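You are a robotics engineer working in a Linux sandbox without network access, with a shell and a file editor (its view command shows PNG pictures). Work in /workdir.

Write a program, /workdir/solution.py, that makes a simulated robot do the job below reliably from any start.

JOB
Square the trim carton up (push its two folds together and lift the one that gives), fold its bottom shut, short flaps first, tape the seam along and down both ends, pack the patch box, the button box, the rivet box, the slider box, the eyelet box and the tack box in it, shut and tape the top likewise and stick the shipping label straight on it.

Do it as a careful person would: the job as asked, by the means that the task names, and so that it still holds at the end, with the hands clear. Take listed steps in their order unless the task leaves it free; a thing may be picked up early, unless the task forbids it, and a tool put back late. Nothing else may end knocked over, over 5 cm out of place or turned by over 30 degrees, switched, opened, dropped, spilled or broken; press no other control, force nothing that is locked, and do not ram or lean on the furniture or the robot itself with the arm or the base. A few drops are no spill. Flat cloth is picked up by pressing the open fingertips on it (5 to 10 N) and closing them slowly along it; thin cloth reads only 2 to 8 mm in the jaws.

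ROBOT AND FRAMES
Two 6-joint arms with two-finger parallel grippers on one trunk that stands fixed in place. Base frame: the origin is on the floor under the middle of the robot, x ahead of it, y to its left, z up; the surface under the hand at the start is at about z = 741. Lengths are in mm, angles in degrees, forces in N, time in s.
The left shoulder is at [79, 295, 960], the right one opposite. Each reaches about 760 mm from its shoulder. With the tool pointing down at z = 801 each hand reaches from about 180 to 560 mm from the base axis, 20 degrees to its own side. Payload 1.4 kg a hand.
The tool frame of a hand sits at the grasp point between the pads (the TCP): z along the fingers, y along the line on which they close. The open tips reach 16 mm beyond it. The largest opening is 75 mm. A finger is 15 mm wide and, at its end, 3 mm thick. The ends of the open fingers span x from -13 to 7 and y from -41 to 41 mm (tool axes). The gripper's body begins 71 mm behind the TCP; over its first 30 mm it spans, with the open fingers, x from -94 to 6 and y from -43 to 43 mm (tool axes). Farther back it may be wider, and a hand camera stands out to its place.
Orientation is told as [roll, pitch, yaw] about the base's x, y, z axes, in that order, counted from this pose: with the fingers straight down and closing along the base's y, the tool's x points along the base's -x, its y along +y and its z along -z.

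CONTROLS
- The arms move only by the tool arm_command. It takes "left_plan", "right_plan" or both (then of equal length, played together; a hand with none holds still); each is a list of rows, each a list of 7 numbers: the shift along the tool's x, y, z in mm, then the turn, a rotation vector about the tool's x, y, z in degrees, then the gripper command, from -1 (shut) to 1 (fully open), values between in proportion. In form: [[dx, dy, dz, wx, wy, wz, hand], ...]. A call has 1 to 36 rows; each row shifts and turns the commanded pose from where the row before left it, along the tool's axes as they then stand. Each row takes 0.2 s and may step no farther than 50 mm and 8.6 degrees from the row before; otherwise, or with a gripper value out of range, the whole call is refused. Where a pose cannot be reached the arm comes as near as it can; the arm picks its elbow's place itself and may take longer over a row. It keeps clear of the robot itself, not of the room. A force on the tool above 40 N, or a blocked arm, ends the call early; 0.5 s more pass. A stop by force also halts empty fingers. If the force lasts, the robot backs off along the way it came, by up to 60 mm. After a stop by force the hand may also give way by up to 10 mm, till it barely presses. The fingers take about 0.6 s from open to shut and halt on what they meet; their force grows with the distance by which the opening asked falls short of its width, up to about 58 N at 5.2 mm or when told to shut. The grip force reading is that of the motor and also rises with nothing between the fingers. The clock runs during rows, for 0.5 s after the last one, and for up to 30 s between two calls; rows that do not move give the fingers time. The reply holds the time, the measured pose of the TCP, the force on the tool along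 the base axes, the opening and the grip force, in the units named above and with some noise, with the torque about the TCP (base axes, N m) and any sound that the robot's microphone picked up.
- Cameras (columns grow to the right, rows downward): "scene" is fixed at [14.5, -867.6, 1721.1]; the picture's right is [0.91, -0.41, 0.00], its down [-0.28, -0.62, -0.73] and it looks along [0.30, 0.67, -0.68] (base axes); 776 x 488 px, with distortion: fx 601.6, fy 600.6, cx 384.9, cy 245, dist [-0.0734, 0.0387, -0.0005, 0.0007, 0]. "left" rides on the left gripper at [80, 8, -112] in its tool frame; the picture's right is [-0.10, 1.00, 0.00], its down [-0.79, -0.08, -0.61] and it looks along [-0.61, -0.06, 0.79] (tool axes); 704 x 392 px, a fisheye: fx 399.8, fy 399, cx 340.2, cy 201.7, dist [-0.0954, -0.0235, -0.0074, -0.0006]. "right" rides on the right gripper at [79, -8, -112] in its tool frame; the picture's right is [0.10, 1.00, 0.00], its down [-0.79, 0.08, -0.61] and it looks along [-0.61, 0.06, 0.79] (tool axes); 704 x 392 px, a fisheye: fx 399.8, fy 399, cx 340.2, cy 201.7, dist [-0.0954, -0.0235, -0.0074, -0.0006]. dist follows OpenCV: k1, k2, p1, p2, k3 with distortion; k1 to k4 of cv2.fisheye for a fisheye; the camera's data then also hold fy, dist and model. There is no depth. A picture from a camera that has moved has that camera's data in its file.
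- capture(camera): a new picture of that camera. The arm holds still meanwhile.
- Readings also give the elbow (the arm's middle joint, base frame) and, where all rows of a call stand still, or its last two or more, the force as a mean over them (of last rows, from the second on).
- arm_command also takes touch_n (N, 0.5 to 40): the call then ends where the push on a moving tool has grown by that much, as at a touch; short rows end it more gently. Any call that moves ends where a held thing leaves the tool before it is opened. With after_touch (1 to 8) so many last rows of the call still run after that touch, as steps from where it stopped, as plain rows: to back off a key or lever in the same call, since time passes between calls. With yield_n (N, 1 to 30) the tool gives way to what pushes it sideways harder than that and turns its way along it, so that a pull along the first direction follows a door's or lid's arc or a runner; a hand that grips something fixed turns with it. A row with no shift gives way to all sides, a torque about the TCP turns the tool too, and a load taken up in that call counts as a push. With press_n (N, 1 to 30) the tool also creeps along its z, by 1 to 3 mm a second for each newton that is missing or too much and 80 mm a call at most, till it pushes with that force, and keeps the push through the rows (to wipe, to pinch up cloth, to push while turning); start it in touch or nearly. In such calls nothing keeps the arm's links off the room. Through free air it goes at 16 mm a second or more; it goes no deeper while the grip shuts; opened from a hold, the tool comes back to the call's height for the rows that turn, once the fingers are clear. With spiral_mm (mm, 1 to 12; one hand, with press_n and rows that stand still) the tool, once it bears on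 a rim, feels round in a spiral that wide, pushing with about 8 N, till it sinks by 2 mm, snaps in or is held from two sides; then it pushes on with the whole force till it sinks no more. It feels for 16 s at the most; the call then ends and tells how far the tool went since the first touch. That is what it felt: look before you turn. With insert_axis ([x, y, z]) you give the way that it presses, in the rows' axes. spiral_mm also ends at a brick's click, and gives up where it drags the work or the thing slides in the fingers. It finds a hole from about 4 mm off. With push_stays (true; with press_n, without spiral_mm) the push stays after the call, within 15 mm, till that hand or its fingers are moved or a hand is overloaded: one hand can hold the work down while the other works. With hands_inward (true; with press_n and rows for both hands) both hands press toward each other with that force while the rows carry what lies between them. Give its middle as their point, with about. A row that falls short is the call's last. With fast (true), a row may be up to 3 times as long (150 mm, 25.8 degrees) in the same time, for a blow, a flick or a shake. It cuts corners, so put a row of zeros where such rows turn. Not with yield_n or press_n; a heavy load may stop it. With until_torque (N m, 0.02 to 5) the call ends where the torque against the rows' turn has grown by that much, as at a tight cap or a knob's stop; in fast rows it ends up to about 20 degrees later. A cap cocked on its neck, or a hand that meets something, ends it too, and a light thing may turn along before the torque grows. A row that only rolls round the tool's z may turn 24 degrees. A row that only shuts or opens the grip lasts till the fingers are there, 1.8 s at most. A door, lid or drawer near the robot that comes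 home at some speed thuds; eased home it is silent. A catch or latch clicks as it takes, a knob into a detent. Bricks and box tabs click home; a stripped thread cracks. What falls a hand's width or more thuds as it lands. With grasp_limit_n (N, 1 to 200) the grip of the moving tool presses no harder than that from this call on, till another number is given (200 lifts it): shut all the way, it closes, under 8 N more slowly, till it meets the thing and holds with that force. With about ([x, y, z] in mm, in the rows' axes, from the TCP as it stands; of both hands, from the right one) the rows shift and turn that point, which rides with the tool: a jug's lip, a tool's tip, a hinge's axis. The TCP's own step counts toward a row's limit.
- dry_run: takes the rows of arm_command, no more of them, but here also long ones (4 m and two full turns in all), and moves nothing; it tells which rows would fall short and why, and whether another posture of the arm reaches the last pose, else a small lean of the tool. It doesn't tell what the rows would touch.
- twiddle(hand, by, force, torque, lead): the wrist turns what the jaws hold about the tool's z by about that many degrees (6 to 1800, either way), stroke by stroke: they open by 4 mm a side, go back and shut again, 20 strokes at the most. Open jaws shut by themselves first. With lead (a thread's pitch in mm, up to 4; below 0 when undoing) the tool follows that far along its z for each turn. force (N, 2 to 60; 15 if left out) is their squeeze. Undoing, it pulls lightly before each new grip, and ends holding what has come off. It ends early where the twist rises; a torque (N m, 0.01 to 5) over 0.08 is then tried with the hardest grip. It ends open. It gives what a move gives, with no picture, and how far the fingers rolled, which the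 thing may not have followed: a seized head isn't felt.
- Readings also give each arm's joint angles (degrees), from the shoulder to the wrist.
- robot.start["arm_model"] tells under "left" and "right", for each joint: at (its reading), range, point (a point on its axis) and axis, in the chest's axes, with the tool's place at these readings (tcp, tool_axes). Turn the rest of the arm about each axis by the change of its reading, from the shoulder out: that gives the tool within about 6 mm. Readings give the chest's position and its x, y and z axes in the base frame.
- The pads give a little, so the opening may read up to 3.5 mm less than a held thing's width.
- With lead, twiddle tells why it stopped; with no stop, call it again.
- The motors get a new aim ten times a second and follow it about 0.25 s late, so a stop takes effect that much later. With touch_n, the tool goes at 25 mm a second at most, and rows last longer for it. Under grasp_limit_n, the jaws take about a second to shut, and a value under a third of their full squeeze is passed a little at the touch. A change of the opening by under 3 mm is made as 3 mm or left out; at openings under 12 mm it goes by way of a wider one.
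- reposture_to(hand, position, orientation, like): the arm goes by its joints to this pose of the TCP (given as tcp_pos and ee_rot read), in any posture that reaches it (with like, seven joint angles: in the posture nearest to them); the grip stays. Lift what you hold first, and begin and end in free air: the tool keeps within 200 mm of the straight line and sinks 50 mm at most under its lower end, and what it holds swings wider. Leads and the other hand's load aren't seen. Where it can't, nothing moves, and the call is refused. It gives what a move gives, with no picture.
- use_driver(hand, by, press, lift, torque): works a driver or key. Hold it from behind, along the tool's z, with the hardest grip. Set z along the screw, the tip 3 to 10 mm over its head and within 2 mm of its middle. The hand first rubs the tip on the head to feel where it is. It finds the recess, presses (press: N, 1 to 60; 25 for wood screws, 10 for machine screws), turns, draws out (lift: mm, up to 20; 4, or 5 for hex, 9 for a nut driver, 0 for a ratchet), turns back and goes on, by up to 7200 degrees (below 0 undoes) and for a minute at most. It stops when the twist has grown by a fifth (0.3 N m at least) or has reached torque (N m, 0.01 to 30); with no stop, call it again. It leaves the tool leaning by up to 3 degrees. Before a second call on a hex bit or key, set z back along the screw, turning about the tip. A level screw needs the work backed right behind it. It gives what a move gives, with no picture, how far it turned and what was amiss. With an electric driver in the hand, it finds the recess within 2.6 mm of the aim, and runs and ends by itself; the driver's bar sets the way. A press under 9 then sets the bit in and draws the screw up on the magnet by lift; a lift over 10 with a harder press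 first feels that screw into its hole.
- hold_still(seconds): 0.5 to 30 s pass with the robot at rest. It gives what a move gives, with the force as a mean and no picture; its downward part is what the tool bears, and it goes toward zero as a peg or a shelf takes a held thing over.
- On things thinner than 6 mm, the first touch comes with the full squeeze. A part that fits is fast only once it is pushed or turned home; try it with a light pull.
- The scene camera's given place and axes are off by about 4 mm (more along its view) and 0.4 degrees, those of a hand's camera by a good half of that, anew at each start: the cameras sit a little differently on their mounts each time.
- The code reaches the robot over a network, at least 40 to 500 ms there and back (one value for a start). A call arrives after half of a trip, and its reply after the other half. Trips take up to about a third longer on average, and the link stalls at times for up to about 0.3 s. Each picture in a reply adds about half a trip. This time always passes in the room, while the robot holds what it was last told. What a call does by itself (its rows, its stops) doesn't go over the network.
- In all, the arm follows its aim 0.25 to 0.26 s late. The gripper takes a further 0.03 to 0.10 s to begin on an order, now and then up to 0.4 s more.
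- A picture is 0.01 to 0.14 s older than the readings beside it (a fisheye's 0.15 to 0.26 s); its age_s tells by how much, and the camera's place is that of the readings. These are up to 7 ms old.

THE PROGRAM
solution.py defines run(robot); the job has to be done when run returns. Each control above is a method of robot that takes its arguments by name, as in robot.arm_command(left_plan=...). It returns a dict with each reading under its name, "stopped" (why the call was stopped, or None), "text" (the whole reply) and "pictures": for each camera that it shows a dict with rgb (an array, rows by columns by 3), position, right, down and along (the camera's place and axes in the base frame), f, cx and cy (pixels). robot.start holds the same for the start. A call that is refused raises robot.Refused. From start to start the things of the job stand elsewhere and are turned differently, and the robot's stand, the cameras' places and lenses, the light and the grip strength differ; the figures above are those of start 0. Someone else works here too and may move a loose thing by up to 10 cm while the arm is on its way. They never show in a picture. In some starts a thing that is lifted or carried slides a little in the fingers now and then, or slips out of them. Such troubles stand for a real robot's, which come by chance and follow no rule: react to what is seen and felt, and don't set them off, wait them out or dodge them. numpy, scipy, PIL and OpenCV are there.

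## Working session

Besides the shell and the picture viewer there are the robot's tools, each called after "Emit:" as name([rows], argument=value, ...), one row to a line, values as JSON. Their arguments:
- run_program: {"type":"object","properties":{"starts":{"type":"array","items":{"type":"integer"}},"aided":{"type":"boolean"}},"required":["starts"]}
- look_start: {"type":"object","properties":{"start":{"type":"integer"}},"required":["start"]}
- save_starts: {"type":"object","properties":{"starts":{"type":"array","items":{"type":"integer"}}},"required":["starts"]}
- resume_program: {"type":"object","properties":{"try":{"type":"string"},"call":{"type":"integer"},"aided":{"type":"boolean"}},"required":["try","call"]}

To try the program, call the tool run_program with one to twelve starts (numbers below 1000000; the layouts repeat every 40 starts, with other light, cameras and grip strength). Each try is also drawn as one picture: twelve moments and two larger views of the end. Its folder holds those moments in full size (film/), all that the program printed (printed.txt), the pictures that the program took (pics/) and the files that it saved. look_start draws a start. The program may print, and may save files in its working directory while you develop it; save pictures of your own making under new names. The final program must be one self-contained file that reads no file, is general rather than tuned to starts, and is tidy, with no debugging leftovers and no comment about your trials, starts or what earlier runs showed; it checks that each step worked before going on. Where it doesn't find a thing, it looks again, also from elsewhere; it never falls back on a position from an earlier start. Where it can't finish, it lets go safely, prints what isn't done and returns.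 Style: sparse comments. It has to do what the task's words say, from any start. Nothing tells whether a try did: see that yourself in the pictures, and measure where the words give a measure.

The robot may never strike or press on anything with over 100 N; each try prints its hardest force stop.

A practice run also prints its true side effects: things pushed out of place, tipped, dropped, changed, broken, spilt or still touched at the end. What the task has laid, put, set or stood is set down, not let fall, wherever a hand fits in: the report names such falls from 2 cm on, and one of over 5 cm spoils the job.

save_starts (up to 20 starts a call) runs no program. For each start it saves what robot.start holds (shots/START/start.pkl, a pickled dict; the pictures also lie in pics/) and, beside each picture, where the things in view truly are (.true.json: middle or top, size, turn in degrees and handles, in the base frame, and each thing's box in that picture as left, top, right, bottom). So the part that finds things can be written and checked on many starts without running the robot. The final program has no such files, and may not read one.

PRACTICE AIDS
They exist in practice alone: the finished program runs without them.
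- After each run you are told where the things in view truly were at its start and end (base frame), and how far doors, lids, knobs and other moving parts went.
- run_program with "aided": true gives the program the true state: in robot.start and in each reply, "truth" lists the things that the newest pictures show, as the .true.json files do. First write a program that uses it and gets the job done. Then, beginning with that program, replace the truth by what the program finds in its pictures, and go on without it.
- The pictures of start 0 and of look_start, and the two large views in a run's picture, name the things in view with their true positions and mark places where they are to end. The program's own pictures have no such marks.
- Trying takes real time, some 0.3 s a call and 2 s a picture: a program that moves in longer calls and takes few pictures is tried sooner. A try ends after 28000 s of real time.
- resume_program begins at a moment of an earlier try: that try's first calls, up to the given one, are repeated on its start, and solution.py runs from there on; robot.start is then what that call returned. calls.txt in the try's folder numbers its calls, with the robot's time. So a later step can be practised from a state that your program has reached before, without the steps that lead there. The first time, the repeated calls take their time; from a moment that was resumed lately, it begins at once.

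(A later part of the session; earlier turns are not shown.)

```bash
cd /workdir && N=10 ./sm.sh 123 | grep -v "held thing left the tool" | cut -c1-220; python3 tmp/tl.py 123; sed -i "s/d\['-122, 13, 3, 1, -2'\]\[0\]/[a for n,k,a,F in m if k.endswith('3, 1, -2')]/" tmp/te.py; python3 tmp/te.py 122 123 | head -24
```

```text
-- 123_start212: == 20 press the label down: call 772, t=1462 (real 60)
#90 TROUBLE the slider box lies otherwise than planned for make_room>clear_work_area>shift_one>pick>grasp:2087
#100 TROUBLE the eyelet box lies otherwise than planned for make_room>clear_work_area>shift_one>pick>grasp:2087
#112 TROUBLE the eyelet box lies otherwise than planned for make_room>clear_work_area>shift_one>pick>grasp:2087
  KEY #650 heard snap, rip
-- 123_start221: == 20 press the label down: call 762, t=1439 (real 56)
#87 nudge left 64,-37,-67 depth 16 from [688.8 -34.5] by -1,-50,0 room 13
#98 nudge left 61,-61,-50 depth 16 from [694.  -74.7] by 0,-30,0 room 16
#451 TROUBLE a held thing slipped out of the fingers pack>pick>go>play:399
-- 123_start222: == 20 press the label down: call 739, t=1428 (real 61)
  STOP #92 stopped in row 7 (right hand): the force on the tool passed its limit at 43 N 
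#92 TROUBLE an arm was stopped square_up>open_up>squeeze>go>play:401
  STOP #102 stopped in row 7 (right hand): the force on the tool passed its limit at 46 N 
#102 TROUBLE an arm was stopped square_up>open_up>squeeze>go>play:401
  SHORT #391 left  row 3 (row 3: the arm would meet the robot's body; short by 16.0 mm and 1.0 degrees)
#391 TROUBLE an arm was stopped pack>pick>grasp>reach>go>play:401
-- 123_start223: == 20 press the label down: call 716, t=1392 (real 61)
#52 TROUBLE the patch box is not where it was make_room>clear_work_area>shift_one>pick>grasp>see_box_again>see_box:2051
#406 TROUBLE the rivet box lies otherwise than planned for pack>free>shift_one>pick>grasp:2087
-- 123_start224: == 20 press the label down: call 752, t=1414 (real 55)
#704 TROUBLE the label is not where it was lay_label>take_label:2346 sup 20,67,184
-- 123_start225: == 20 press the label down: call 913, t=1996 (real 59)
#615 TROUBLE the slider box is not where it was pack>pick>grasp>see_box_again>see_box:2051
-- 123_start226: == 20 press the label down: call 735, t=1460 (real 60)
#81 TROUBLE the patch box is not where it was make_room>clear_work_area>shift_one>pick>grasp>see_box_again>see_box:2051
-- 123_start227: == 20 press the label down: call 719, t=1734 (real 65)
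-- 123_start228: == 20 press the label down: call 709, t=1416 (real 62)
#615 TROUBLE a held thing slipped out of the fingers return_gun>move_gun>take_gun>go>play:399
-- 123_start229: == 20 press the label down: call 716, t=1455 (real 62)
#423 TROUBLE the slider box is not where it was pack>pick>grasp>see_box:2051
near bottom 59(-48) 60(-48) 60(-48) 60(-42) 61(-46) 62(-55) 63(-49) 63(-49) 64(-51) 99(-48)
near top 99(-53) 99(-53) 99(-52) 99(-50) 99(-50) 99(-49) 99(-49) 99(-49) 99(-48) 99(-48)
far bottom 62(-52) 71(-53)
far top 99(-51) 99(-51) 99(-50) 99(-49) 99(-49) 99(-49) 99(-49) 99(-49) 99(-49) 99(-49)
0 122_start215 291 trim -1 -17 -8 -130,-1,0 [] ('-53,-1,11', '1,-1,-11') ('92,2,12', '0,-1,-6')
0 123_start225 441 trim -0 -18 -11 -130,-4,0 [] ('-53,0,14', '1,0,-11') ('92,3,12', '1,0,-6')
1 122_start219 271 trim 1 -18 -8 -128,-2,1 [] ('-52,0,13', '1,-1,-11') ('93,1,10', '1,0,-5')
1 123_start224 275 trim 1 -14 -10 -125,-2,1 [] ('-50,-2,11', '1,0,-10') ('95,3,9', '0,-1,-6')
2 122_start217 278 trim 3 -19 -10 -124,-4,2 [] ('-51,-2,12', '1,0,-10') ('93,4,11', '0,-1,-6')
2 123_start221 295 trim 1 -17 -11 -125,-4,2 [] ('-53,-3,11', '1,0,-10') ('94,2,11', '0,-1,-6')
3 122_start213 227 trim 1 -19 -9 -127,-4,3 [] ('-50,-1,13', '1,0,-10') ('96,2,12', '0,-1,-6')
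4 122_start210 287 trim 4 -12 -4 -126,-2,4 [] ('-47,-1,13', '1,0,-10') ('98,4,11', '0,-1,-7')
4 122_start211 242 trim -1 -14 -8 -125,-3,4 [] ('-51,0,12', '1,0,-11') ('96,1,12', '0,-1,-7')
4 123_start229 256 trim 1 -16 -9 -125,-5,4 [] ('-52,0,13', '1,0,-10') ('95,2,13', '0,-1,-7')
5 123_start223 269 trim 2 -14 -5 -124,-5,5 [] ('-43,2,10', '1,-1,-11') ('96,2,10', '0,-1,-6')
6 122_start216 257 trim 5 -16 -9 -125,-4,6 [] ('-47,1,12', '1,0,-10') ('95,-1,11', '1,0,-5')
6 122_start218 241 trim 4 -13 -9 -125,-3,6 [] ('-50,-1,13', '1,0,-10') ('99,1,11', '0,-1,-7')
7 122_start214 283 trim 5 -19 -5 -121,-4,7 [] ('-47,0,9', '1,0,-10') ('96,2,10', '0,0,-6')
7 123_start212 331 trim 4 -14 -7 -124,-5,7 [] ('-45,1,11', '1,0,-10') ('99,1,11', '0,-1,-6')
7 123_start226 312 trim 5 -14 -7 -125,-3,7 [] ('-50,0,14', '1,0,-10') ('94,2,12', '0,0,-5')
7 123_start227 275 trim 6 -15 -4 -118,0,7 [] ('-39,2,7', '1,0,-9') ('100,-3,6', '0,0,-5')
7 123_start228 240 trim 4 -15 -8 -123,-2,7 [] ('-49,0,13', '1,0,-10') ('92,2,13', '1,0,-5')
8 123_start222 264 trim 5 -17 -5 -127,-3,8 [] ('-47,1,14', '1,0,-10') ('97,2,13', '0,-1,-6')
8 123_start225 788 trim 6 -15 -6 -124,0,8 [] ('-47,0,12', '1,0,-10') ('96,2,11', '0,0,-5')
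9 122_start211 597 trim 7 -14 -1 -121,2,9 [] ('-45,1,10', '1,0,-10') ('92,-1,11', '1,1,-4')
9 122_start214 626 trim 8 -13 0 -114,3,9 [] ('-52,4,9', '1,-1,-10') ('93,-1,10', '1,0,-4')
9 122_start217 590 trim 8 -12 -2 -121,1,9 [] ('-41,1,12', '1,0,-10') ('97,2,10', '0,0,-5')
9 123_start221 640 trim 9 -13 -1 -116,1,9 [] ('-40,0,11', '1,1,-9') ('95,0,10', '1,0,-4')
```

```bash
cd /workdir && cp -r src old/src_123 && grep -E "^ *(KEY |STOP |SHORT )?#([6-9][0-9]|1[0-3][0-9]) " runs/123_start222/log.txt | cut -c1-190 | head -60; sed -n '/def squaring_room/,/def stand_on_its_top/p' src/f_job.py | head -170; sed -n '/^class Squaring/,/^class Clamp/p' src/e_grips.py
```

```text
#61 tack box 411,382,756 0 h28 e -4,0,2 0.0 tilt 0 sup 27,98,53
#61 shift eyelet box left (1, 1, 0, 0, np.float64(0.0)) from [471.9 259.4] to [310. 380.]
#63 eyelet box 472,259,754 49 h28 e -2,2,0 -0.7 tilt 0 sup 24,92,52
#63 tack box 411,382,755 0 h28 e -4,0,1 0.0 tilt 0 sup 19,56,40 19,56,40
#67 eyelet box 472,260,752 49 h28 e -1,3,-2 -0.6 tilt 0 sup 23,96,53
#70 grasped eyelet box (1, 1, 0, 0, np.float64(0.0)) w 39.3
#76 eyelet box 310,382,755 106 h28 e 1,3,1 0.8 tilt 0 sup 26,88,53
#76 flat carton from 323,-41,747 -17 room -68,0 to 370,-20,747 0 room 16,-36
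#79 drag 0.1 lag [0.8 1.6 0. ] [0.4 1.8 0. ]
#80 drag 0.3 lag [1.8 3.4 0. ] [1.3 3.6 0. ]
#81 drag 0.6 lag [1.9 3.  0. ] [2.1 2.9 0. ]
#82 drag 0.8 lag [1.6 2.4 0. ] [2.9 2.2 0. ]
#83 drag 0.9 lag [1.  1.6 0. ] [3.1 1.5 0. ]
#84 drag 1.0 lag [0.2 0.9 0. ] [3.  0.9 0. ]
#85 drag 1.0 lag [-0.5  0.3  0. ] [3.  0.3 0. ]
#89 watch C 374,-16,747 yaw -0 up 0,-100,0 sh 2 fl 0,0,0,0|0,0,0,0 e -3,0,-1 0.3 sh 0 fl 0,0,0,0 sup 36,0,79
#89 flat carton from 374,-16,747 -0 room 14,-36 to 370,-20,747 0 room 16,-36
#89 flat carton from 374,-16,747 -0 room 14,-36 to 370,-20,747 0 room 16,-36
#91 both 0 | l u-264 h1 F 1,-2 | r u195 h2 F -1,-1
  STOP #92 stopped in row 7 (right hand): the force on the tool passed its limit at 43 N (the readings are from after the stop); the commanded pose is now the me
#92 TROUBLE an arm was stopped square_up:1696>open_up:1657>squeeze:1639>go:432>play:401
#97 WARN drift left [ 0.3 -1.   1.8 -1.6  0.2 -0.1]
#99 watch C 376,-19,747 yaw -1 up 0,-100,0 sh 2 fl 0,0,0,0|0,0,0,0 e -1,-3,-1 -0.2 sh 0 fl 0,0,0,0 sup 34,0,80
#99 flat carton from 376,-19,747 -1 room 13,-36 to 370,-20,747 0 room 16,-36
#101 both 0 | l u-261 h1 F 0,-2 | r u191 h1 F 1,2
  STOP #102 stopped in row 7 (right hand): the force on the tool passed its limit at 46 N (the readings are from after the stop); the commanded pose is now the me
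#102 TROUBLE an arm was stopped square_up:1696>open_up:1657>squeeze:1639>go:432>play:401
#107 WARN drift right [-1.6  0.3 -0.1  0.1 -1.2 -0.9]
#109 watch C 376,-18,747 yaw -1 up 0,-100,0 sh 2 fl 0,0,0,0|0,0,0,0 e 0,-2,-1 -0.2 sh 0 fl 0,0,0,0 sup 33,0,79
#109 flat carton from 376,-18,747 -1 room 13,-36 to 370,-20,747 0 room 16,-36
#111 both 0 | l u-263 h1 F 1,-3 | r u197 h1 F -2,-2
#112 both 5 | l u-246 h1 F 3,-3 | r u172 h5 F -6,-4
#113 both 8 | l u-247 h1 F 6,-3 | r u171 h36 F -4,4
#114 both 12 | l u-249 h1 F 10,-3 | r u170 h39 F -7,4
#115 both 16 | l u-251 h2 F 14,-3 | r u172 h40 F -12,3
#116 both 20 | l u-253 h1 F 18,-3 | r u173 h42 F -16,2
#117 both 24 | l u-254 h1 F 21,-2 | r u175 h44 F -20,1
#118 both 28 | l u-256 h2 F 25,-2 | r u177 h49 F -23,2
#119 both 12 | l u-249 h1 F 11,-5 | r u173 h43 F -11,-2
#120 both 12 | l u-245 h1 F 9,-4 | r u174 h64 F -11,4
#121 both 8 | l u-245 h1 F 6,-4 | r u167 h92 F -11,5
#122 both 6 | l u-246 h1 F 4,-5 | r u156 h131 F -13,0
#123 both 4 | l u-246 h1 F 3,-5 | r u145 h162 F -16,-4
#124 both 4 | l u-246 h1 F 3,-5 | r u1 h177 F -2,-4
#125 both 3 | l u-246 h1 F 2,-5 | r u-44 h172 F 0,-3
#126 both 3 | l u-246 h1 F 2,-5 | r u-73 h162 F 0,-3
#130 watch C 384,33,806 yaw 1 up 0,-100,0 sh 46 fl 0,0,0,0|0,0,0,0 e -1,-1,0 0.3 sh 0 fl 0,0,0,0 sup 31,0,66
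#132 both 0 | l u-265 h4 F 2,-3 | r u130 h108 F 0,-2
#133 both 1 | l u-248 h0 F 0,-4 | r u110 h105 F 0,-1
#134 both 3 | l u-246 h0 F 1,-4 | r u68 h129 F -1,-1
#135 both 4 | l u-247 h1 F 3,-4 | r u26 h143 F 0,0
#136 both 4 | l u-246 h1 F 2,-4 | r u-3 h150 F -1,-1
#137 both 3 | l u-246 h0 F 2,-4 | r u-30 h148 F -1,-2
#138 both 3 | l u-246 h0 F 2,-4 | r u-47 h142 F -1,-2
    def squaring_room(self, carton, *without):
        """The room for squaring the carton where it lies, and the pitch that keeps the right hand off the feeder."""
        arms = self.arms
        outline = np.array([carton.centre + carton.seam * u + carton.end * v for u in range(-208, 209, 52) for v in (-135, 0, 135)])
        with arms.supposing(OPEN, "carton", "table", *without):
            room = min(distance(outline, sum(arms.room.values(), [])), arms.ease("left", Squaring(carton).key_poses("left")), 22)
            right, pitch = arms.easiest("right", ((pitch, Squaring(carton, pitch).key_poses("right")) for pitch in range(0, -43, -6)), min(room, 14))
        return min(room, right), pitch or 0

    def squaring_place(self, *without):
        def merit(carton):
            (room, pitch), (x, y, _) = self.squaring_room(carton, *without), carton.centre
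            return room + pitch / 5 - abs(carton.yaw) / 2 - abs(x - 400) / 20 - max((y + 100) / 10, (-100 - y) / 30)

        places = [(x, y) for x in range(400, 309, -15) for y in range(-140, -19, 15) if x == 400 or x - 70 > self.table.near]
        return max((self.carton.rested(place, lying(yaw)) for place in places for yaw in (0, 5, -5)), key=merit)

    def centre_flat_carton(self):
        """Sees to it that the flat carton lies where both hands get at its folds; tells whether it does."""
        goal = self.squaring_place()
        most_room, least_pitch = self.squaring_room(goal)
        for drags in range(5):
            carton, (room, pitch) = self.carton, self.squaring_room(self.carton)
            note("flat carton from %s %.0f room %s to %s %.0f room %s" % (I(carton.centre), carton.yaw, I(self.squaring_room(carton)), I(goal.centre), goal.yaw, I(self.squaring_room(goal))))
            if (abs(carton.yaw) < 10 and carton.centre[0] < 425 and room > min(14, most_room - 3) - 3 * drags
                    and pitch >= least_pitch - 6 - 6 * drags):
                return True
            self.drag(goal)
        return False

    def drag(self, goal):
        """Drags the flat carton under two fingertips."""
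        arms, carton = self.arms, self.carton
        lag = {s: np.zeros(3) for s in SIDES}

        def slant(s, near):
            """The room, and the best pitches at the start and at the goal, of a fingertip that is set near toward the robot."""
            rooms, pitches = zip(*(max((min(15, arms.ease(s, [Squaring(at).on_top(s, near, pitch, h)[0] for h in (0, 55)])) - abs(pitch) / 20, pitch)
                                       for pitch in (0, -12, -24, 12, 24)) for at in (carton, goal)))
            return min(rooms), (near, pitches)

        def pressing(at, f, force, h=8):
            aims = {s: Squaring(at).on_top(s, near, np.interp(f, (0, 1), pitches), h) for s, (near, pitches) in how.items()}
            return {s: arms.bend(s, pose, lag[s] - EZ * force, tip) for s, (pose, tip) in aims.items()}

        with arms.supposing(SHUT, "carton", "table"):
            how = {s: best(slant(s, near) for near in (0, 35, -20, -35)) for s in SIDES}
        arms.travel(grip=SHUT, **pressing(carton, 0, 0, 55))
        arms.room["carton"] = []
        arms.go(step=12, **pressing(carton, 0, 8))
        for f in (0.15, 0.35, 0.55, 0.75, 0.9, 1, 1):
            at = carton.rested(carton.centre + (goal.centre - carton.centre) * f, lying(carton.yaw + (goal.yaw - carton.yaw) * f * f))
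            arms.go(step=12, **pressing(at, f * f, 8))
            felt = {s: 0.25 * lag[s] + 0.75 * arms.force(s, TIP) * V(1, 1, 0) for s in SIDES}
            pinch = at.seam * (at.seam @ (felt["left"] - felt["right"])) / 2
            lag.update({s: np.clip(felt[s] - pinch * SIGN[s], -7, 7) for s in SIDES})
            note("drag %.1f lag %s %s" % (f, *lag.values()), self)
        lag.update({s: np.zeros(3) for s in SIDES})
        arms.go(step=12, **pressing(goal, 1, 0, 55))
        self.expect(goal)
        self.watch()

    def squeeze(self, plan, left, right, push, down=(4, 0), step=8):
        """Both hands push toward each other; returns the height of the right fingertip."""
        arms = self.arms
        with suppress(HeldBack):
            arms.go(step=step, **{s: arms.bend(s, pose, plan.right * SIGN[s] * push - EZ * weight, point)
                                  for s, (pose, point), weight in zip(SIDES, (left, right), down)})
        note("both %d" % push, self, plan.pivot, plan.right)
        return arms.point("right", right[1])[2]

    def lead(self, plan, angle, right):
        torque = min(700, 100 + 20 * (angle - self.carton.shear))
        push = torque * (LONG + SHORT * cos(angle)) / (2 * LONG * SHORT * sin(angle))
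        self.squeeze(plan, plan.left_fold(), right, push, (6, torque / (2 * LONG)))
        plan.butt(self.arms.point("left", TIP))

    def open_up(self):
        """Squeezes the folds of the flat carton till it gives, and leads the right one up and over."""
        arms, plan = self.arms, Squaring(self.carton, self.squaring_room(self.carton)[1])
        arms.travel(left=plan.left_fold(14, 45)[0], right=plan.right_fold(20, 45)[0], grip=SHUT, margin=20)
        arms.room["carton"] = []
        self.squeeze(plan, plan.left_fold(12), plan.right_fold(20), 0, (3, 2), 15)
        plan.butt(arms.point("left", TIP))
        self.squeeze(plan, plan.left_fold(), plan.right_fold(0), 5, (5, 1))
        lifted = self.squeeze(plan, plan.left_fold(), plan.right_fold(0, 34), 8)
        for push in range(12, 33, 4):
            if self.squeeze(plan, plan.left_fold(), plan.right_fold(0, 34), push, step=5) > lifted + 9:
                break
        for row in plan.ARC:
            self.lead(plan, row[0], plan.arc(*row))
        arms.go(left=[plan.left_fold()[0], plan.left_fold(15, 5)[0], plan.left_fold(40, 40)[0]], step=12,
                right=[plan.arc(90, -16, -17)[0], plan.arc(60, 0, -5, 10)[0], plan.arc(55, 0, -5, 50)[0]])
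        self.expect(Carton(self.carton.centre, self.carton.R, 55).rested(plan.pivot - plan.right * (LONG - SHORT * cos(55)), self.carton.R))

    def overbend(self):
        """Bends the half-open carton past square, so that it springs back to square."""
        arms, shear, plan = self.arms, self.carton.shear, Squaring(self.carton)
        arms.travel(left=plan.left_fold(14, 45)[0], right=plan.astride(shear, off=22, up=25)[0], grip={"left": SHUT, "right": OPEN}, margin=20)
        arms.room["carton"] = []
        self.squeeze(plan, plan.left_fold(12), plan.astride(shear, off=18), 0, (3, 0), 15)
        plan.butt(arms.point("left", TIP))
        for angle in [*np.arange(shear, 95, 14), 100, 108]:
            self.lead(plan, angle, plan.astride(angle))

        def press(angle, push, down, off=0, up=0):
            pose, point = plan.astride(angle, plan.PRESSER, off, up)
            return arms.bend("right", pose, -plan.right * push - EZ * down, point)

        arms.go(left=[plan.left_fold(45, 25)[0], plan.left_fold(120, 70)[0]], right=press(110, 2, 6), step=20)
        arms.go(right=[press(angle, 2.5, 10) for angle in (112, 123, 135)], step=8)
        note("over", self, plan.pivot, plan.right)
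        arms.go(right=arms.cmd["right"], rows=12)
        arms.go(right=[press(122, 0, 3), press(105, 0, 0, 5, 4), press(90, 0, 0, 15, 15), press(80, 0, 0, 25, 65)], step=12)
        self.expect(Carton(self.carton.centre, self.carton.R, 87).rested(plan.pivot - plan.right * LONG, self.carton.R))

    def square_up(self):
        for _ in range(6):
            if self.carton.shear > 78:
                return
            if self.carton.shear > 30:
                self.overbend()
            elif self.centre_flat_carton():
                self.open_up()
            self.watch()
        raise Failed("the carton does not stay square")

    def clamp(self, axis, place, R):
        """The least room that a carry leaves with the best grips of both hands, and that carry."""
        clamp = Clamp(self.carton, axis, place, R)
        with self.arms.supposing(SHUT, "carton"):
            rooms, clamp.how = zip(*(self.arms.easiest(s, clamp.options(s), 18 if self.carton.R[2, 1] < -0.5 and self.carton.flaps.max() < 45 else 99) for s in SIDES))
        note("clamp %s %s" % (np.round(rooms), clamp.how))
        return min(rooms), clamp

    def carry(self, clamp):
        arms = self.arms

        def poses(stages):
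            hands = {s: [(clamp.hand(s, carton, *how, off), force) for carton, off, force in stages] for s, how in zip(SIDES, clamp.how)}
            return {s: [arms.bend(s, pose, (EZ * 0.055 - out) * force, tip) for (pose, out, tip), force in hands[s]] for s in SIDES}

        arms.travel(grip=SHUT, **{s: way[0] for s, way in poses([(clamp.start, 35, 0)]).items()})
        arms.room["carton"] = []
        arms.go(step=10, **poses([(clamp.start, 0, 0), (clamp.start, 0, 10)]))
        for way in (clamp.way[:5], clamp.way[5:]):
            arms.go(step=14, **poses([(carton, 0, 10) for carton in way]))
            note("carry", self, clamp=clamp)
        arms.go(step=12, **poses([(clamp.way[-1], 0, 0), (clamp.way[-1], 35, 0)]))
        self.expect(self.carton.rested(clamp.way[-1].centre, clamp.way[-1].R))
        self.watch()

    def bring(self, place, R, within=20, askew=6):
        """Carries the carton to a place between both hands; at a steep slant they take it by its long walls."""
        for _ in range(4):
            if self.carton.near(place, R, within, askew):
                return
            if self.carton.yaw < 44:
                room, clamp = self.clamp(0, place, R)
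            else:
                room, clamp = self.clamp(1, place, R) if R[1, 0] < cos(30) else self.clamp(1, (420, -25), upright(37))
            if room < -4:
                break
            self.carry(clamp)
        raise Failed("the hands cannot carry the carton from where it is")

    def stand_on_its_top(self):
class Squaring:
    """Fingertip poses about the lying carton, measured from the crease that stays on the table."""
    FLANK, PUSHER, PRESSER = V(-3, 6.5, -2), V(-3, -37.5, 16), V(-3, 38.5, 16)
    # Angle of the rising wall, and roll and pitch of the finger that leads it.
    ARC = ((20, 18, 0), (32, 14, 0), (45, 7, 0), (60, 0, -5), (75, -8, -10), (90, -16, -17), (102, -24, -23), (112, -28, -28))

    def __init__(self, carton, pitch=0):
        self.right, self.far, self.pitch = -carton.seam, -carton.end, pitch
        self.pivot = V(*carton.centre[:2], TABLE + 1) + self.right * (LONG - SHORT * cos(carton.shear))

    def butt(self, tip):
        """Takes the carton to lie against the left fingertip."""
        self.pivot = self.pivot + self.right * ((tip - self.pivot) @ self.right + 2 * LONG + 4)

    def finger(self, u, h, roll, pitch=0, point=TIP, grip=SHUT):
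        R = turn(self.far, roll) @ axes(-EZ, -self.far) @ turn(EY, pitch)
        return (self.pivot + self.right * u + EZ * h - R @ point, R, grip), point

    def left_fold(self, off=0, h=1):
        return self.finger(-2 * LONG - 4 - off, h, -52)

    def right_fold(self, off, h=1):
        return self.finger(2 * SHORT + off, h - 10 * sin(self.pitch), np.interp(h, (5, 30), (36, 22)), self.pitch)

    def arc(self, angle, roll, pitch, off=0):
        return self.finger((2 * SHORT + 2) * cos(angle) + off, (2 * SHORT + 2) * sin(angle) + 2, roll, min(pitch, self.pitch), self.FLANK)

    def astride(self, angle, point=PUSHER, off=0, up=0):
        """The open right hand over the risen fold: one finger behind its wall, the other on top."""
        u = 171 * cos(angle) + 3 * sin(angle) - 26 * min(0.4, cos(angle) / sin(angle))
        return self.finger(u + off, 170 * sin(angle) - 18 + up, 22, 0, self.PUSHER, OPEN)[0], point

    def on_top(self, s, near, pitch, h=8):
        (p, *rest), point = self.finger(-190 if s == "left" else 90, h, -20 * SIGN[s], pitch)
        return (p - self.far * near, *rest), point

    def key_poses(self, s):
        if s == "left":
            return [pose for pose, _ in (self.left_fold(14), self.left_fold(14, 45), self.left_fold(120, 70))]
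        return [pose for pose, _ in (self.right_fold(20), self.right_fold(20, 45), *(self.arc(*row) for row in self.ARC[1::2]),
                                     *map(self.astride, (60, 90, 135)))]


class Clamp:
```

```bash
cd /workdir && grep -h "both 0 .*r u[12][0-9][0-9] h[0-9] \|both 0 .*r u[12][0-9][0-9] h-" -A2 runs/12[0-3]_start*/log.txt | grep "both [05] " | paste - - | sed 's/| l [^|]*|//g' | head -0; for f in runs/12[0-3]_start*/log.txt runs/113_start142/log.txt runs/1{08,09,10,11}_start102/log.txt runs/096_start{22,62}/log.txt; do p=$(grep "flat carton" $f | tail -1 | sed 's/.*from \([^ ]*\) .* room \([^ ]*\) to.*/\1 \2/'); case "$p" in *,0) continue;; esac; echo "${f:5:12} $p $(grep -m3 -E 'both (0|5|8) ' $f | sed 's/.*| r//' | tr '\n' '|')"; done; echo; for f in runs/122_start21[0-5]/log.txt; do echo "${f:5:12} $(grep -m3 -E 'both (0|5|8) ' $f | sed 's/.*| r//' | tr '\n' '|')"; done; sed -n '/^def hand_spheres/,/^def /p' src/b_shapes.py; grep -n "^TIP\|TIP *=" src/*.py; ls runs/123_start222/film; sed -n '90,93p' runs/123_start222/calls.txt | cut -c1-400
```

```text
120_start72/ 341,-116,747 22,-18  u193 h1 F 0,1| u164 h3 F -2,0| u163 h37 F -4,1|
120_start75/ 374,-100,747 21,-6  u195 h0 F 0,0| u162 h1 F -1,1| u162 h35 F -4,0|
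121_start208 341,-112,747 20,-18  u192 h2 F 0,0| u213 h2 F -17,-14| u165 h38 F -5,0|
122_start210 404,-128,747 22,-6  u194 h0 F 0,0| u163 h0 F -1,0| u164 h33 F -4,0|
122_start211 339,-109,747 22,-18  u193 h3 F 0,0| u164 h4 F -2,0| u163 h37 F -4,1|
122_start212 372,-108,747 22,-6  u197 h4 F -1,-2| u163 h4 F -2,0| u162 h37 F -4,0|
122_start213 387,-87,747 19,-6  u195 h0 F 0,0| u164 h0 F -1,0| u165 h34 F -4,0|
122_start214 344,-111,747 17,-18  u195 h3 F 0,-1| u164 h4 F -3,-1| u164 h36 F -4,0|
123_start212 372,-112,747 22,-12  u195 h4 F -1,-2| u165 h3 F -3,-1| u164 h35 F -4,0|
123_start222 376,-18,747 13,-36  u195 h2 F -1,-1| u191 h1 F 1,2| u197 h1 F -2,-2|
123_start223 402,-116,747 22,-6  u198 h-2 F 0,0| u162 h4 F -2,1| u164 h34 F -5,0|
123_start224 358,-110,747 22,-6  u195 h0 F 0,0| u163 h2 F -2,0| u162 h34 F -4,1|
113_start142 372,-19,747 14,-36  u193 h1 F 1,2| u170 h8 F -4,-2| u168 h37 F -4,2|
108_start102  
109_start102  
110_start102  
111_start102  
096_start22/ 372,-19,747 11,-36  u196 h1 F -2,-3| u170 h9 F -7,-6| u168 h40 F -7,-2|
096_start62/ 372,-19,747 12,-36  u193 h2 F 0,0| u168 h8 F -4,-3| u167 h41 F -6,-1|

122_start210  u194 h0 F 0,0| u163 h0 F -1,0| u164 h33 F -4,0|
122_start211  u193 h3 F 0,0| u164 h4 F -2,0| u163 h37 F -4,1|
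122_start212  u197 h4 F -1,-2| u163 h4 F -2,0| u162 h37 F -4,0|
122_start213  u195 h0 F 0,0| u164 h0 F -1,0| u165 h34 F -4,0|
122_start214  u195 h3 F 0,-1| u164 h4 F -3,-1| u164 h36 F -4,0|
122_start215  u198 h-1 F 0,-1| u196 h0 F -9,-4| u170 h32 F -6,0|
src/b_arms.py:10:TIP = V(-3, 0, 16)
00_0s.png
01_40s.png
02_108s.png
03_152s.png
04_228s.png
05_326s.png
06_508s.png
07_705s.png
08_916s.png
09_1075s.png
10_1266s.png
11_1439s.png
90 177.9 s arm_command
91 179.3 s arm_command
92 181.7 s arm_command
93 183.1 s arm_command
```

```bash
cd /workdir && python3 - <<'EOF'
import sys; sys.path.insert(0,'tmp')
from ed import sub
sub('src/f_job.py','''        self.squeeze(plan, plan.left_fold(12), plan.right_fold(20), 0, (3, 2), 15)
''','''        self.squeeze(plan, plan.left_fold(12), plan.right_fold(20), 0, (3, 2), 15)
        # A leaning fingertip that bears on the table would jam when it is pushed ahead.
        self.squeeze(plan, plan.left_fold(12), plan.right_fold(20, 4), 0, (3, 0))
''')
EOF
sed -i 's/play(job, 7, 7)/play(job, 2, 2)/' t4.py; export OMP_NUM_THREADS=1; NOMOCK=1 python3 mk.py t4.py 123_start222 s1
```

```text
resume 123_start222 89
```

Emit:
resume_program(try="123_start222", call=89, aided=true)

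```text
start 222: the program ran to its end; ended at 245 s after 36 calls; force stops 0; side effects: none; picture: runs/124_start222/film.png
truly, at the start (base frame, mm): trim carton middle [351.0, 40.0, 743.0], turned -108.0 degrees; patch box middle [509.0, 376.0, 758.0], turned -151.0 degrees; trim carton inside top [309.0, 54.0, 829.0], turned -108.0 degrees; button box middle [219.0, 426.0, 757.0], turned -101.0 degrees; rivet box middle [273.0, 282.0, 755.0], turned -153.0 degrees; slider box middle [375.0, 470.0, 755.0], turned 63.0 degrees; eyelet box middle [475.0, 259.0, 754.0], turned -130.0 degrees; tack box middle [391.0, 335.0, 754.0], turned -129.0 degrees; shipping label middle [442.0, -306.0, 815.0], turned -90.0 degrees; trim carton front bottom flap middle [262.0, 69.0, 743.0], turned to 0.0 degrees (shut 90.0, open 0.0); trim carton left bottom flap middle [276.0, 101.0, 750.0], turned to 0.0 degrees (shut 90.0, open 0.0); trim carton left wall middle [362.0, 74.0, 750.0], turned to 2.0 degrees (shut 90.0, open 0.0); trim carton back bottom flap middle [210.0, -93.0, 753.0], turned to 0.0 degrees (shut 90.0, open 0.0); trim carton back wall middle [299.0, -122.0, 753.0], turned to 178.0 degrees (shut 90.0, open 0.0); trim carton right bottom flap middle [203.0, -128.0, 746.0], turned to -0.0 degrees (shut 90.0, open 0.0); trim carton right wall middle [288.0, -155.0, 746.0], turned to 2.0 degrees (shut 90.0, open 0.0)
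truly, at the end (base frame, mm): trim carton middle [373.0, 103.0, 743.0], turned -89.0 degrees; patch box middle [509.0, 376.0, 758.0], turned -151.0 degrees; button box middle [219.0, 426.0, 757.0], turned -101.0 degrees; rivet box middle [335.0, 563.0, 755.0], turned -30.0 degrees; tack box middle [415.0, 382.0, 754.0], turned 180.0 degrees; shipping label middle [442.0, -306.0, 815.0], turned -90.0 degrees; trim carton back bottom flap middle [279.0, 95.0, 916.0], turned to 0.0 degrees (shut 90.0, open 0.0); trim carton back wall middle [373.0, 97.0, 916.0], turned to 92.1 degrees (shut 90.0, open 0.0); trim carton left bottom flap middle [280.0, 220.0, 830.0], turned to 0.0 degrees (shut 90.0, open 0.0); trim carton back top flap middle [467.0, 99.0, 916.0], turned to 0.0 degrees (shut 90.0, open 0.0); trim carton right bottom flap middle [285.0, -24.0, 829.0], turned to -0.0 degrees (shut 90.0, open 0.0); trim carton left wall middle [370.0, 222.0, 830.0], turned to 87.9 degrees (shut 90.0, open 0.0); trim carton right wall middle [375.0, -22.0, 830.0], turned to 87.9 degrees (shut 90.0, open 0.0); trim carton left top flap middle [460.0, 223.0, 830.0], turned to 0.5 degrees (shut 90.0, open 0.0); trim carton right top flap middle [465.0, -20.0, 829.0], turned to -0.0 degrees (shut 90.0, open 0.0); trim carton front bottom flap middle [279.0, 101.0, 743.0], turned to 0.1 degrees (shut 90.0, open 0.0)
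truly, parts that move: trim carton front bottom flap turns from 90 (shut) to 0 (open) degrees: 0 at the start, 0 to 0.1 on the way, 0.1 at the end; trim carton left bottom flap turns from 90 (shut) to 0 (open) degrees: 0 at the start, 0 to 0 on the way, 0 at the end; trim carton left wall turns from 90 (shut) to 0 (open) degrees: 2 at the start, 2 to 135 on the way, 87.9 at the end; trim carton back bottom flap turns from 90 (shut) to 0 (open) degrees: 0 at the start, 0 to 0 on the way, 0 at the end; trim carton back wall turns from 90 (shut) to 0 (open) degrees: 178 at the start, 45 to 178 on the way, 92.1 at the end; trim carton right bottom flap turns from 90 (shut) to 0 (open) degrees: -0 at the start, -0 to -0 on the way, -0 at the end; trim carton right wall turns from 90 (shut) to 0 (open) degrees: 2 at the start, 2 to 135 on the way, 87.9 at the end; trim carton back top flap turns from 90 (shut) to 0 (open) degrees: 0 at the start, 0 to 0 on the way, 0 at the end
```

```bash
cd /workdir; cut -c1-150 runs/124_start222/log.txt | head -40; export OMP_NUM_THREADS=1; NOMOCK=1 python3 mk.py t4.py 121_start208 s1
```

```text
#89 flat carton from 374,-16,747 -0 room 14,-36 to 370,-20,747 0 room 16,-36
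#91 both 0 | l u-263 h1 F 1,-3 | r u194 h1 F 0,0
#92 both 0 | l u-263 h1 F 1,-3 | r u191 h5 F 1,3
#93 both 5 | l u-247 h1 F 3,-3 | r u168 h9 F -4,-1
#94 both 8 | l u-248 h1 F 6,-2 | r u168 h40 F -5,0
#95 both 12 | l u-250 h1 F 10,-2 | r u168 h41 F -9,0
#96 both 16 | l u-250 h2 F 13,-2 | r u169 h43 F -12,1
#97 both 20 | l u-252 h1 F 17,-2 | r u170 h46 F -16,1
#98 both 24 | l u-253 h2 F 21,-2 | r u170 h52 F -19,2
#99 both 12 | l u-248 h1 F 10,-4 | r u168 h50 F -10,-2
#100 both 12 | l u-247 h1 F 9,-4 | r u160 h75 F -9,1
#101 both 8 | l u-247 h1 F 6,-4 | r u137 h110 F -7,1
#102 both 6 | l u-246 h1 F 4,-5 | r u89 h152 F -4,-4
#103 both 4 | l u-246 h1 F 3,-5 | r u43 h171 F -3,-4
#104 both 4 | l u-246 h1 F 3,-5 | r u-8 h178 F -1,-4
#105 both 3 | l u-246 h1 F 2,-5 | r u-47 h172 F 0,-4
#106 both 3 | l u-246 h1 F 2,-5 | r u-74 h163 F 0,-4
#110 watch C 377,43,807 yaw 0 up 0,-100,0 sh 47 fl 0,0,0,0|0,0,0,0 e -1,0,0 0.3 sh 0 fl 0,0,0,0 sup 30,0,64
#112 both 0 | l u-265 h2 F 2,-3 | r u129 h109 F 0,-2
#113 both 1 | l u-248 h1 F 1,-5 | r u107 h107 F 0,0
#114 both 3 | l u-245 h1 F 1,-4 | r u64 h132 F -1,0
#115 both 4 | l u-248 h1 F 4,-5 | r u25 h144 F 0,0
#116 both 4 | l u-246 h1 F 2,-4 | r u-5 h151 F -1,-1
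#117 both 3 | l u-246 h1 F 2,-5 | r u-32 h146 F -1,0
#118 both 3 | l u-247 h0 F 2,-5 | r u-49 h141 F -1,-1
#120 over | l u-363 h75 F 0,0 | r u-78 h100 F -1,-11
#125 watch C 372,98,830 yaw 2 up 0,-100,0 sh 89 fl 0,0,0,0|0,0,0,0 e -1,-2,1 0.7 sh 1 fl 0,0,0,0 sup 26,0,69
== 2 square the carton up: call 125, t=244 (real 85)
resume 121_start208 158
```

Emit:
resume_program(try="121_start208", call=158, aided=true)

```text
start 208: the program ran to its end; ended at 485 s after 38 calls; force stops 0; side effects: none; picture: runs/125_start208/film.png
truly, at the start (base frame, mm): trim carton middle [328.0, -55.0, 743.0], turned -86.0 degrees; patch box middle [538.0, 180.0, 758.0], turned -111.0 degrees; trim carton inside top [284.0, -58.0, 829.0], turned -86.0 degrees; button box middle [229.0, 138.0, 758.0], turned 151.0 degrees; rivet box middle [507.0, 343.0, 755.0], turned -122.0 degrees; slider box middle [345.0, 192.0, 755.0], turned 60.0 degrees; eyelet box middle [276.0, 301.0, 754.0], turned -40.0 degrees; tack box middle [565.0, -18.0, 755.0], turned 16.0 degrees; shipping label middle [450.0, -415.0, 815.0], turned -90.0 degrees; trim carton left wall middle [326.0, -20.0, 750.0], turned to 2.0 degrees (shut 90.0, open 0.0); trim carton front bottom flap middle [235.0, -61.0, 743.0], turned to 0.0 degrees (shut 90.0, open 0.0); trim carton left bottom flap middle [237.0, -25.0, 750.0], turned to 0.0 degrees (shut 90.0, open 0.0); trim carton front top flap middle [422.0, -49.0, 743.0], turned to 0.0 degrees (shut 90.0, open 0.0); trim carton back wall middle [339.0, -224.0, 753.0], turned to 178.0 degrees (shut 90.0, open 0.0); trim carton left top flap middle [416.0, -14.0, 750.0], turned to 0.0 degrees (shut 90.0, open 0.0); trim carton back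 bottom flap middle [245.0, -230.0, 753.0], turned to 0.0 degrees (shut 90.0, open 0.0)
truly, at the end (base frame, mm): trim carton middle [339.0, -6.0, 743.0], turned -87.0 degrees; patch box middle [307.0, 397.0, 758.0], turned 90.0 degrees; button box middle [409.0, 380.0, 757.0], turned -74.0 degrees; rivet box middle [507.0, 343.0, 755.0], turned -122.0 degrees; slider box middle [382.0, 478.0, 755.0], turned 0.0 degrees; eyelet box middle [276.0, 301.0, 754.0], turned -40.0 degrees; tack box middle [485.0, 447.0, 754.0], turned -59.0 degrees; shipping label middle [450.0, -415.0, 815.0], turned -90.0 degrees; trim carton back bottom flap middle [245.0, -17.0, 916.0], turned to -0.0 degrees (shut 90.0, open 0.0); trim carton back wall middle [339.0, -12.0, 916.0], turned to 91.9 degrees (shut 90.0, open 0.0); trim carton right bottom flap middle [256.0, -135.0, 829.0], turned to -0.0 degrees (shut 90.0, open 0.0); trim carton right wall middle [345.0, -131.0, 830.0], turned to 88.1 degrees (shut 90.0, open 0.0); trim carton left bottom flap middle [243.0, 108.0, 830.0], turned to 0.0 degrees (shut 90.0, open 0.0); trim carton back top flap middle [433.0, -7.0, 916.0], turned to 0.0 degrees (shut 90.0, open 0.0); trim carton left wall middle [332.0, 113.0, 830.0], turned to 88.1 degrees (shut 90.0, open 0.0); trim carton right top flap middle [435.0, -126.0, 829.0], turned to -0.0 degrees (shut 90.0, open 0.0)
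truly, parts that move: trim carton left wall turns from 90 (shut) to 0 (open) degrees: 2 at the start, 2 to 135 on the way, 88.1 at the end; trim carton front bottom flap turns from 90 (shut) to 0 (open) degrees: 0 at the start, 0 to 0 on the way, 0 at the end; trim carton left bottom flap turns from 90 (shut) to 0 (open) degrees: 0 at the start, 0 to 0 on the way, 0 at the end; trim carton front top flap turns from 90 (shut) to 0 (open) degrees: 0 at the start, 0 to 0 on the way, 0 at the end; trim carton back wall turns from 90 (shut) to 0 (open) degrees: 178 at the start, 45 to 178 on the way, 91.9 at the end; trim carton left top flap turns from 90 (shut) to 0 (open) degrees: 0 at the start, 0 to 2 on the way, 1.3 at the end; trim carton back bottom flap turns from 90 (shut) to 0 (open) degrees: 0 at the start, 0 to 0 on the way, -0 at the end; trim carton back top flap turns from 90 (shut) to 0 (open) degrees: 0 at the start, 0 to 0 on the way, 0 at the end
```

```bash
cd /workdir; cut -c1-150 runs/125_start208/log.txt | head -22; grep -E "^ *(KEY |STOP |SHORT )?#(69[89]|7[0-5][0-9]) " runs/123_start224/log.txt | cut -c1-170; W=170 ./lg.sh 123 229 "== 18" "== 20"; cat src/i_label.py
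```

```text
#158 flat carton from 341,-112,747 1 room 20,-18 to 340,-110,747 0 room 22,-12
#160 both 0 | l u-263 h0 F 1,-2 | r u192 h2 F 0,0
#161 both 0 | l u-263 h0 F 1,-2 | r u190 h5 F 0,1
#162 both 5 | l u-247 h0 F 3,-3 | r u166 h5 F -3,-1
#163 both 8 | l u-249 h0 F 6,-2 | r u165 h36 F -5,0
#164 both 12 | l u-250 h0 F 10,-2 | r u165 h38 F -9,0
#165 both 16 | l u-252 h0 F 14,-2 | r u165 h38 F -12,0
#166 both 20 | l u-252 h0 F 17,-2 | r u164 h39 F -16,0
#167 both 24 | l u-254 h0 F 21,-2 | r u165 h41 F -21,-1
#168 both 28 | l u-255 h0 F 25,-2 | r u165 h43 F -25,-2
#169 both 32 | l u-256 h0 F 29,-2 | r u165 h44 F -29,-3
#170 both 12 | l u-250 h0 F 11,-4 | r u162 h43 F -10,-2
#171 both 12 | l u-246 h0 F 8,-3 | r u155 h71 F -10,1
#172 both 8 | l u-247 h0 F 6,-4 | r u134 h104 F -8,-1
#173 both 6 | l u-246 h0 F 3,-3 | r u103 h136 F -6,-3
#174 both 4 | l u-246 h0 F 2,-4 | r u59 h161 F -4,-7
#175 both 4 | l u-246 h0 F 2,-4 | r u5 h159 F -2,-2
#176 both 3 | l u-247 h0 F 2,-4 | r u-38 h155 F 0,-1
#177 both 3 | l u-246 h0 F 1,-4 | r u-63 h148 F -1,-1
#181 watch C 347,-60,809 yaw 3 up 0,-100,0 sh 49 fl 0,0,0,0|0,0,0,0 e 0,1,1 -0.3 sh 1 fl 0,0,0,0 sup 29,0,57
#183 both 0 | l u-261 h-1 F 0,-1 | r u121 h113 F 0,-1
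#184 both 1 | l u-247 h-1 F 0,-4 | r u102 h111 F 0,-1
#704 search label
#704 TROUBLE the label is not where it was lay_label:2381>take_label:2346 sup 20,67,184
#707 watch C 418,-2,794 yaw -14 up 0,0,100 sh 95 fl 90,95,90,97|90,103,90,103 e -1,-3,1 0.2 sh 3 fl 0,0,0,1 sup 31,0,81
#710 label (0, 29, 16) 531,-589,810 -162 e -11,3,-8 -3.6 tilt 7 sup 26,66,43
#725 label 372,3,846 -104 e 1,3,-8 0.6 tilt 35 sup 17,63,100
#734 label 371,0,846 -104 e 0,3,0 1.4 tilt 0 sup 45,100,100
#736 label 371,0,846 -104 e 0,4,0 1.3 tilt 0 sup 45,100,100
#749 label 371,0,846 -104 e 1,3,0 1.3 tilt 0 sup 44,100,100
#752 watch C 420,4,794 yaw -14 up 0,0,100 sh 92 fl 90,95,90,97|90,103,90,103 e 1,3,1 0.0 sh -1 fl 0,0,0,1 sup 29,-6,82
== 18 put the tape gun back: call 653, t=1298 (real 24)
#653 clamp [29. 24.] ((-1, 50), (-1, -35))
#656 carry | l 482,33,811 F -6,-6,3 | r 358,-107,813 F 6,7,2
#657 carry | l 500,40,811 F -7,-8,-1 | r 352,-76,813 F 8,8,-2
#661 watch C 424,-22,794 yaw 36 up 0,0,100 sh 93 fl 90,95,90,98|90,101,90,102 e 0,0,1 -0.0 sh 1 fl 0,1,0,2 sup 36,0,69
#661 clamp [22. 21.] ((-1, 0), (-1, 35))
#664 carry | l 394,113,817 F 1,-7,4 | r 444,-139,809 F -2,8,3
#665 carry | l 459,130,813 F -2,-11,-3 | r 392,-120,807 F 6,11,-4
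#669 watch C 422,2,794 yaw -15 up 0,0,100 sh 95 fl 90,95,90,98|90,101,90,102 e 0,-2,1 -0.0 sh 3 fl 0,1,0,2 sup 28,0,85
#672 label (-15, 25, 0) 650,-556,813 -139 e -5,5,-2 1.5 tilt 0 sup 34,97,35
#687 label 370,-13,846 -103 e 28,4,-8 2.4 tilt 33 sup 25,81,95
#696 label 368,-10,846 -103 e 3,0,0 0.9 tilt 0 sup 41,100,100
== 19 lay the label on: call 696, t=1395 (real 137)
#698 label 368,-10,846 -103 e 3,0,0 0.9 tilt 0 sup 42,100,100
#713 label 368,-10,846 -103 e 3,0,0 0.9 tilt 0 sup 42,100,100
#716 watch C 421,-2,794 yaw -12 up 0,0,100 sh 94 fl 90,95,90,98|90,101,90,102 e 0,-2,1 -0.2 sh 2 fl 0,1,0,2 sup 27,-6,85
== 20 press the label down: call 716, t=1455 (real 62)
    # ------------------------------------------------------------ the label

    def take_label(self):
        """Peels the label off the feeder; returns how far the fingers are turned from its short side."""
        arms = self.arms

        def way(how):
            side, pitch, steeper = how
            return [label_grip(self.label, side, pitch + steeper * min(off / 45, 1), off, up) for off, up in ((45, 10), (25, 0), (0, 0), (6, 14), (30, 50))]

        arms.room["feeder"] = feeder_blocks(self.label)[:1]
        arms.jaws("right", opening(28))
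        # Steep fingers would push the label off the feeder instead of bending its edge up.
        slants = itertools.product((0, 8, -8, 15, -15, 22, -22, 30, -30), (25, 29), (0, 16))
        how = arms.easiest("right", [(how, way(how)) for how in slants], 7)[1]
        if how is None:
            raise Failed("the label is out of reach")
        arms.travel(right=way(how)[0], still=2)
        view = arms.picture("right")
        label = fit_label(view, self.label, feeder=True)
        note("label %s" % (how,), keep=("label", [view], self.label), found=label)
        if label is None:
            arms.room["feeder"] = feeder_blocks(self.label)
            self.label = self.look_for("label", partial(find_label, table=self.table), "right")
            raise Failed("the label is not where it was")
        self.label = label
        arms.reach("right", way(how)[1], 3)
        arms.reach("right", way(how)[2], 2)
        for grip in (opening(16), opening(10), opening(4)):
            arms.jaws("right", grip)
        arms.jaws("right", SHUT, grasp_limit_n=200)
        arms.go(right=way(how)[3:], step=6)
        return how[0]

    def label_spot(self):
        """Across a long flap, clear of its edge."""
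        carton = self.carton
        return carton.top() + carton.across * 40, np.column_stack([-carton.seam, -carton.across, EZ])

    def fingertip(self, label, u, v, up, force=0):
        """The command that puts the shut left hand over a point of the label."""
        at = (label[0] + label[1] @ V(u, v, 0) - self.carton.top()) @ self.carton.R
        pose, tip = fingertips_astride(self.carton, at[0], 0, up, -at[1])
        return self.arms.bend("left", pose, -EZ * force, tip)

    def see_label(self):
        spot = self.label_spot()
        self.arms.travel(left=back(self.fingertip(spot, -9, 0, 0), 75), grip=SHUT, still=2)
        view = self.arms.picture("left")
        label = fit_label(view, spot)
        note("label", keep=("label", [view], spot), found=label)
        return label

    def lay_label(self):
        """The right hand lays the label on the carton, and slips out from under it while the left holds it down."""
        self.bring((420, 0), upright(-15))
        arms, spot = self.arms, self.label_spot()
        if self.label_tried and self.see_label():
            return
        side, self.label_tried = self.take_label(), True
        arms.travel(right=label_grip(spot, side, 35, -6, 50))
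        arms.reach("right", label_grip(spot, side, 35, -6, 28), 3)
        arms.go(right=[label_grip(spot, side, 35, -5, 14), arms.bend("right", label_grip(spot, side, 35, -2, 3), -EZ * 3, TIP)], step=4)
        finger = partial(self.fingertip, self.see_label() or spot, -9, 0)
        arms.reach("left", finger(14), 2)
        arms.go(left=[finger(0, 7)] * 3, step=4)
        arms.go(right=(*label_grip(spot, side, 35, -2, 6), opening(6)), rows=4)
        # The glue holds the lower finger against a straight pull, but peels as the finger rears.
        arms.go(right=[label_grip(spot, side, *row) for row in ((44, 1, 6), (53, 5, 6), (56, 12, 7), (56, 20, 8), (56, 30, 10))], step=4)
        arms.go(right=label_grip(spot, side, 45, 60, 60), left=finger(14), step=12)
        arms.go(left=back(finger(0), 75))
        if not self.see_label():
            raise Failed("the label is not on the carton")

    def press_label(self):
        arms, label = self.arms, self.see_label()
        if label:
            finger = partial(self.fingertip, label)
            arms.reach("left", finger(-13, 0, 14), 2)
            for v in (0, 15, 30, -15, -30):
                arms.go(left=[finger(u, v, *how) for u in (-13, 0, 13) for how in ((12,), (0, 6), (0, 6), (12,))], step=9)
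            arms.go(left=back(finger(0, 0, 12), 60))
            label = self.see_label()
        self.watch()
        if not label or abs(label[1][:, 0] @ self.carton.across) > sin(10):
            raise Failed("the label does not lie straight on the carton")
```

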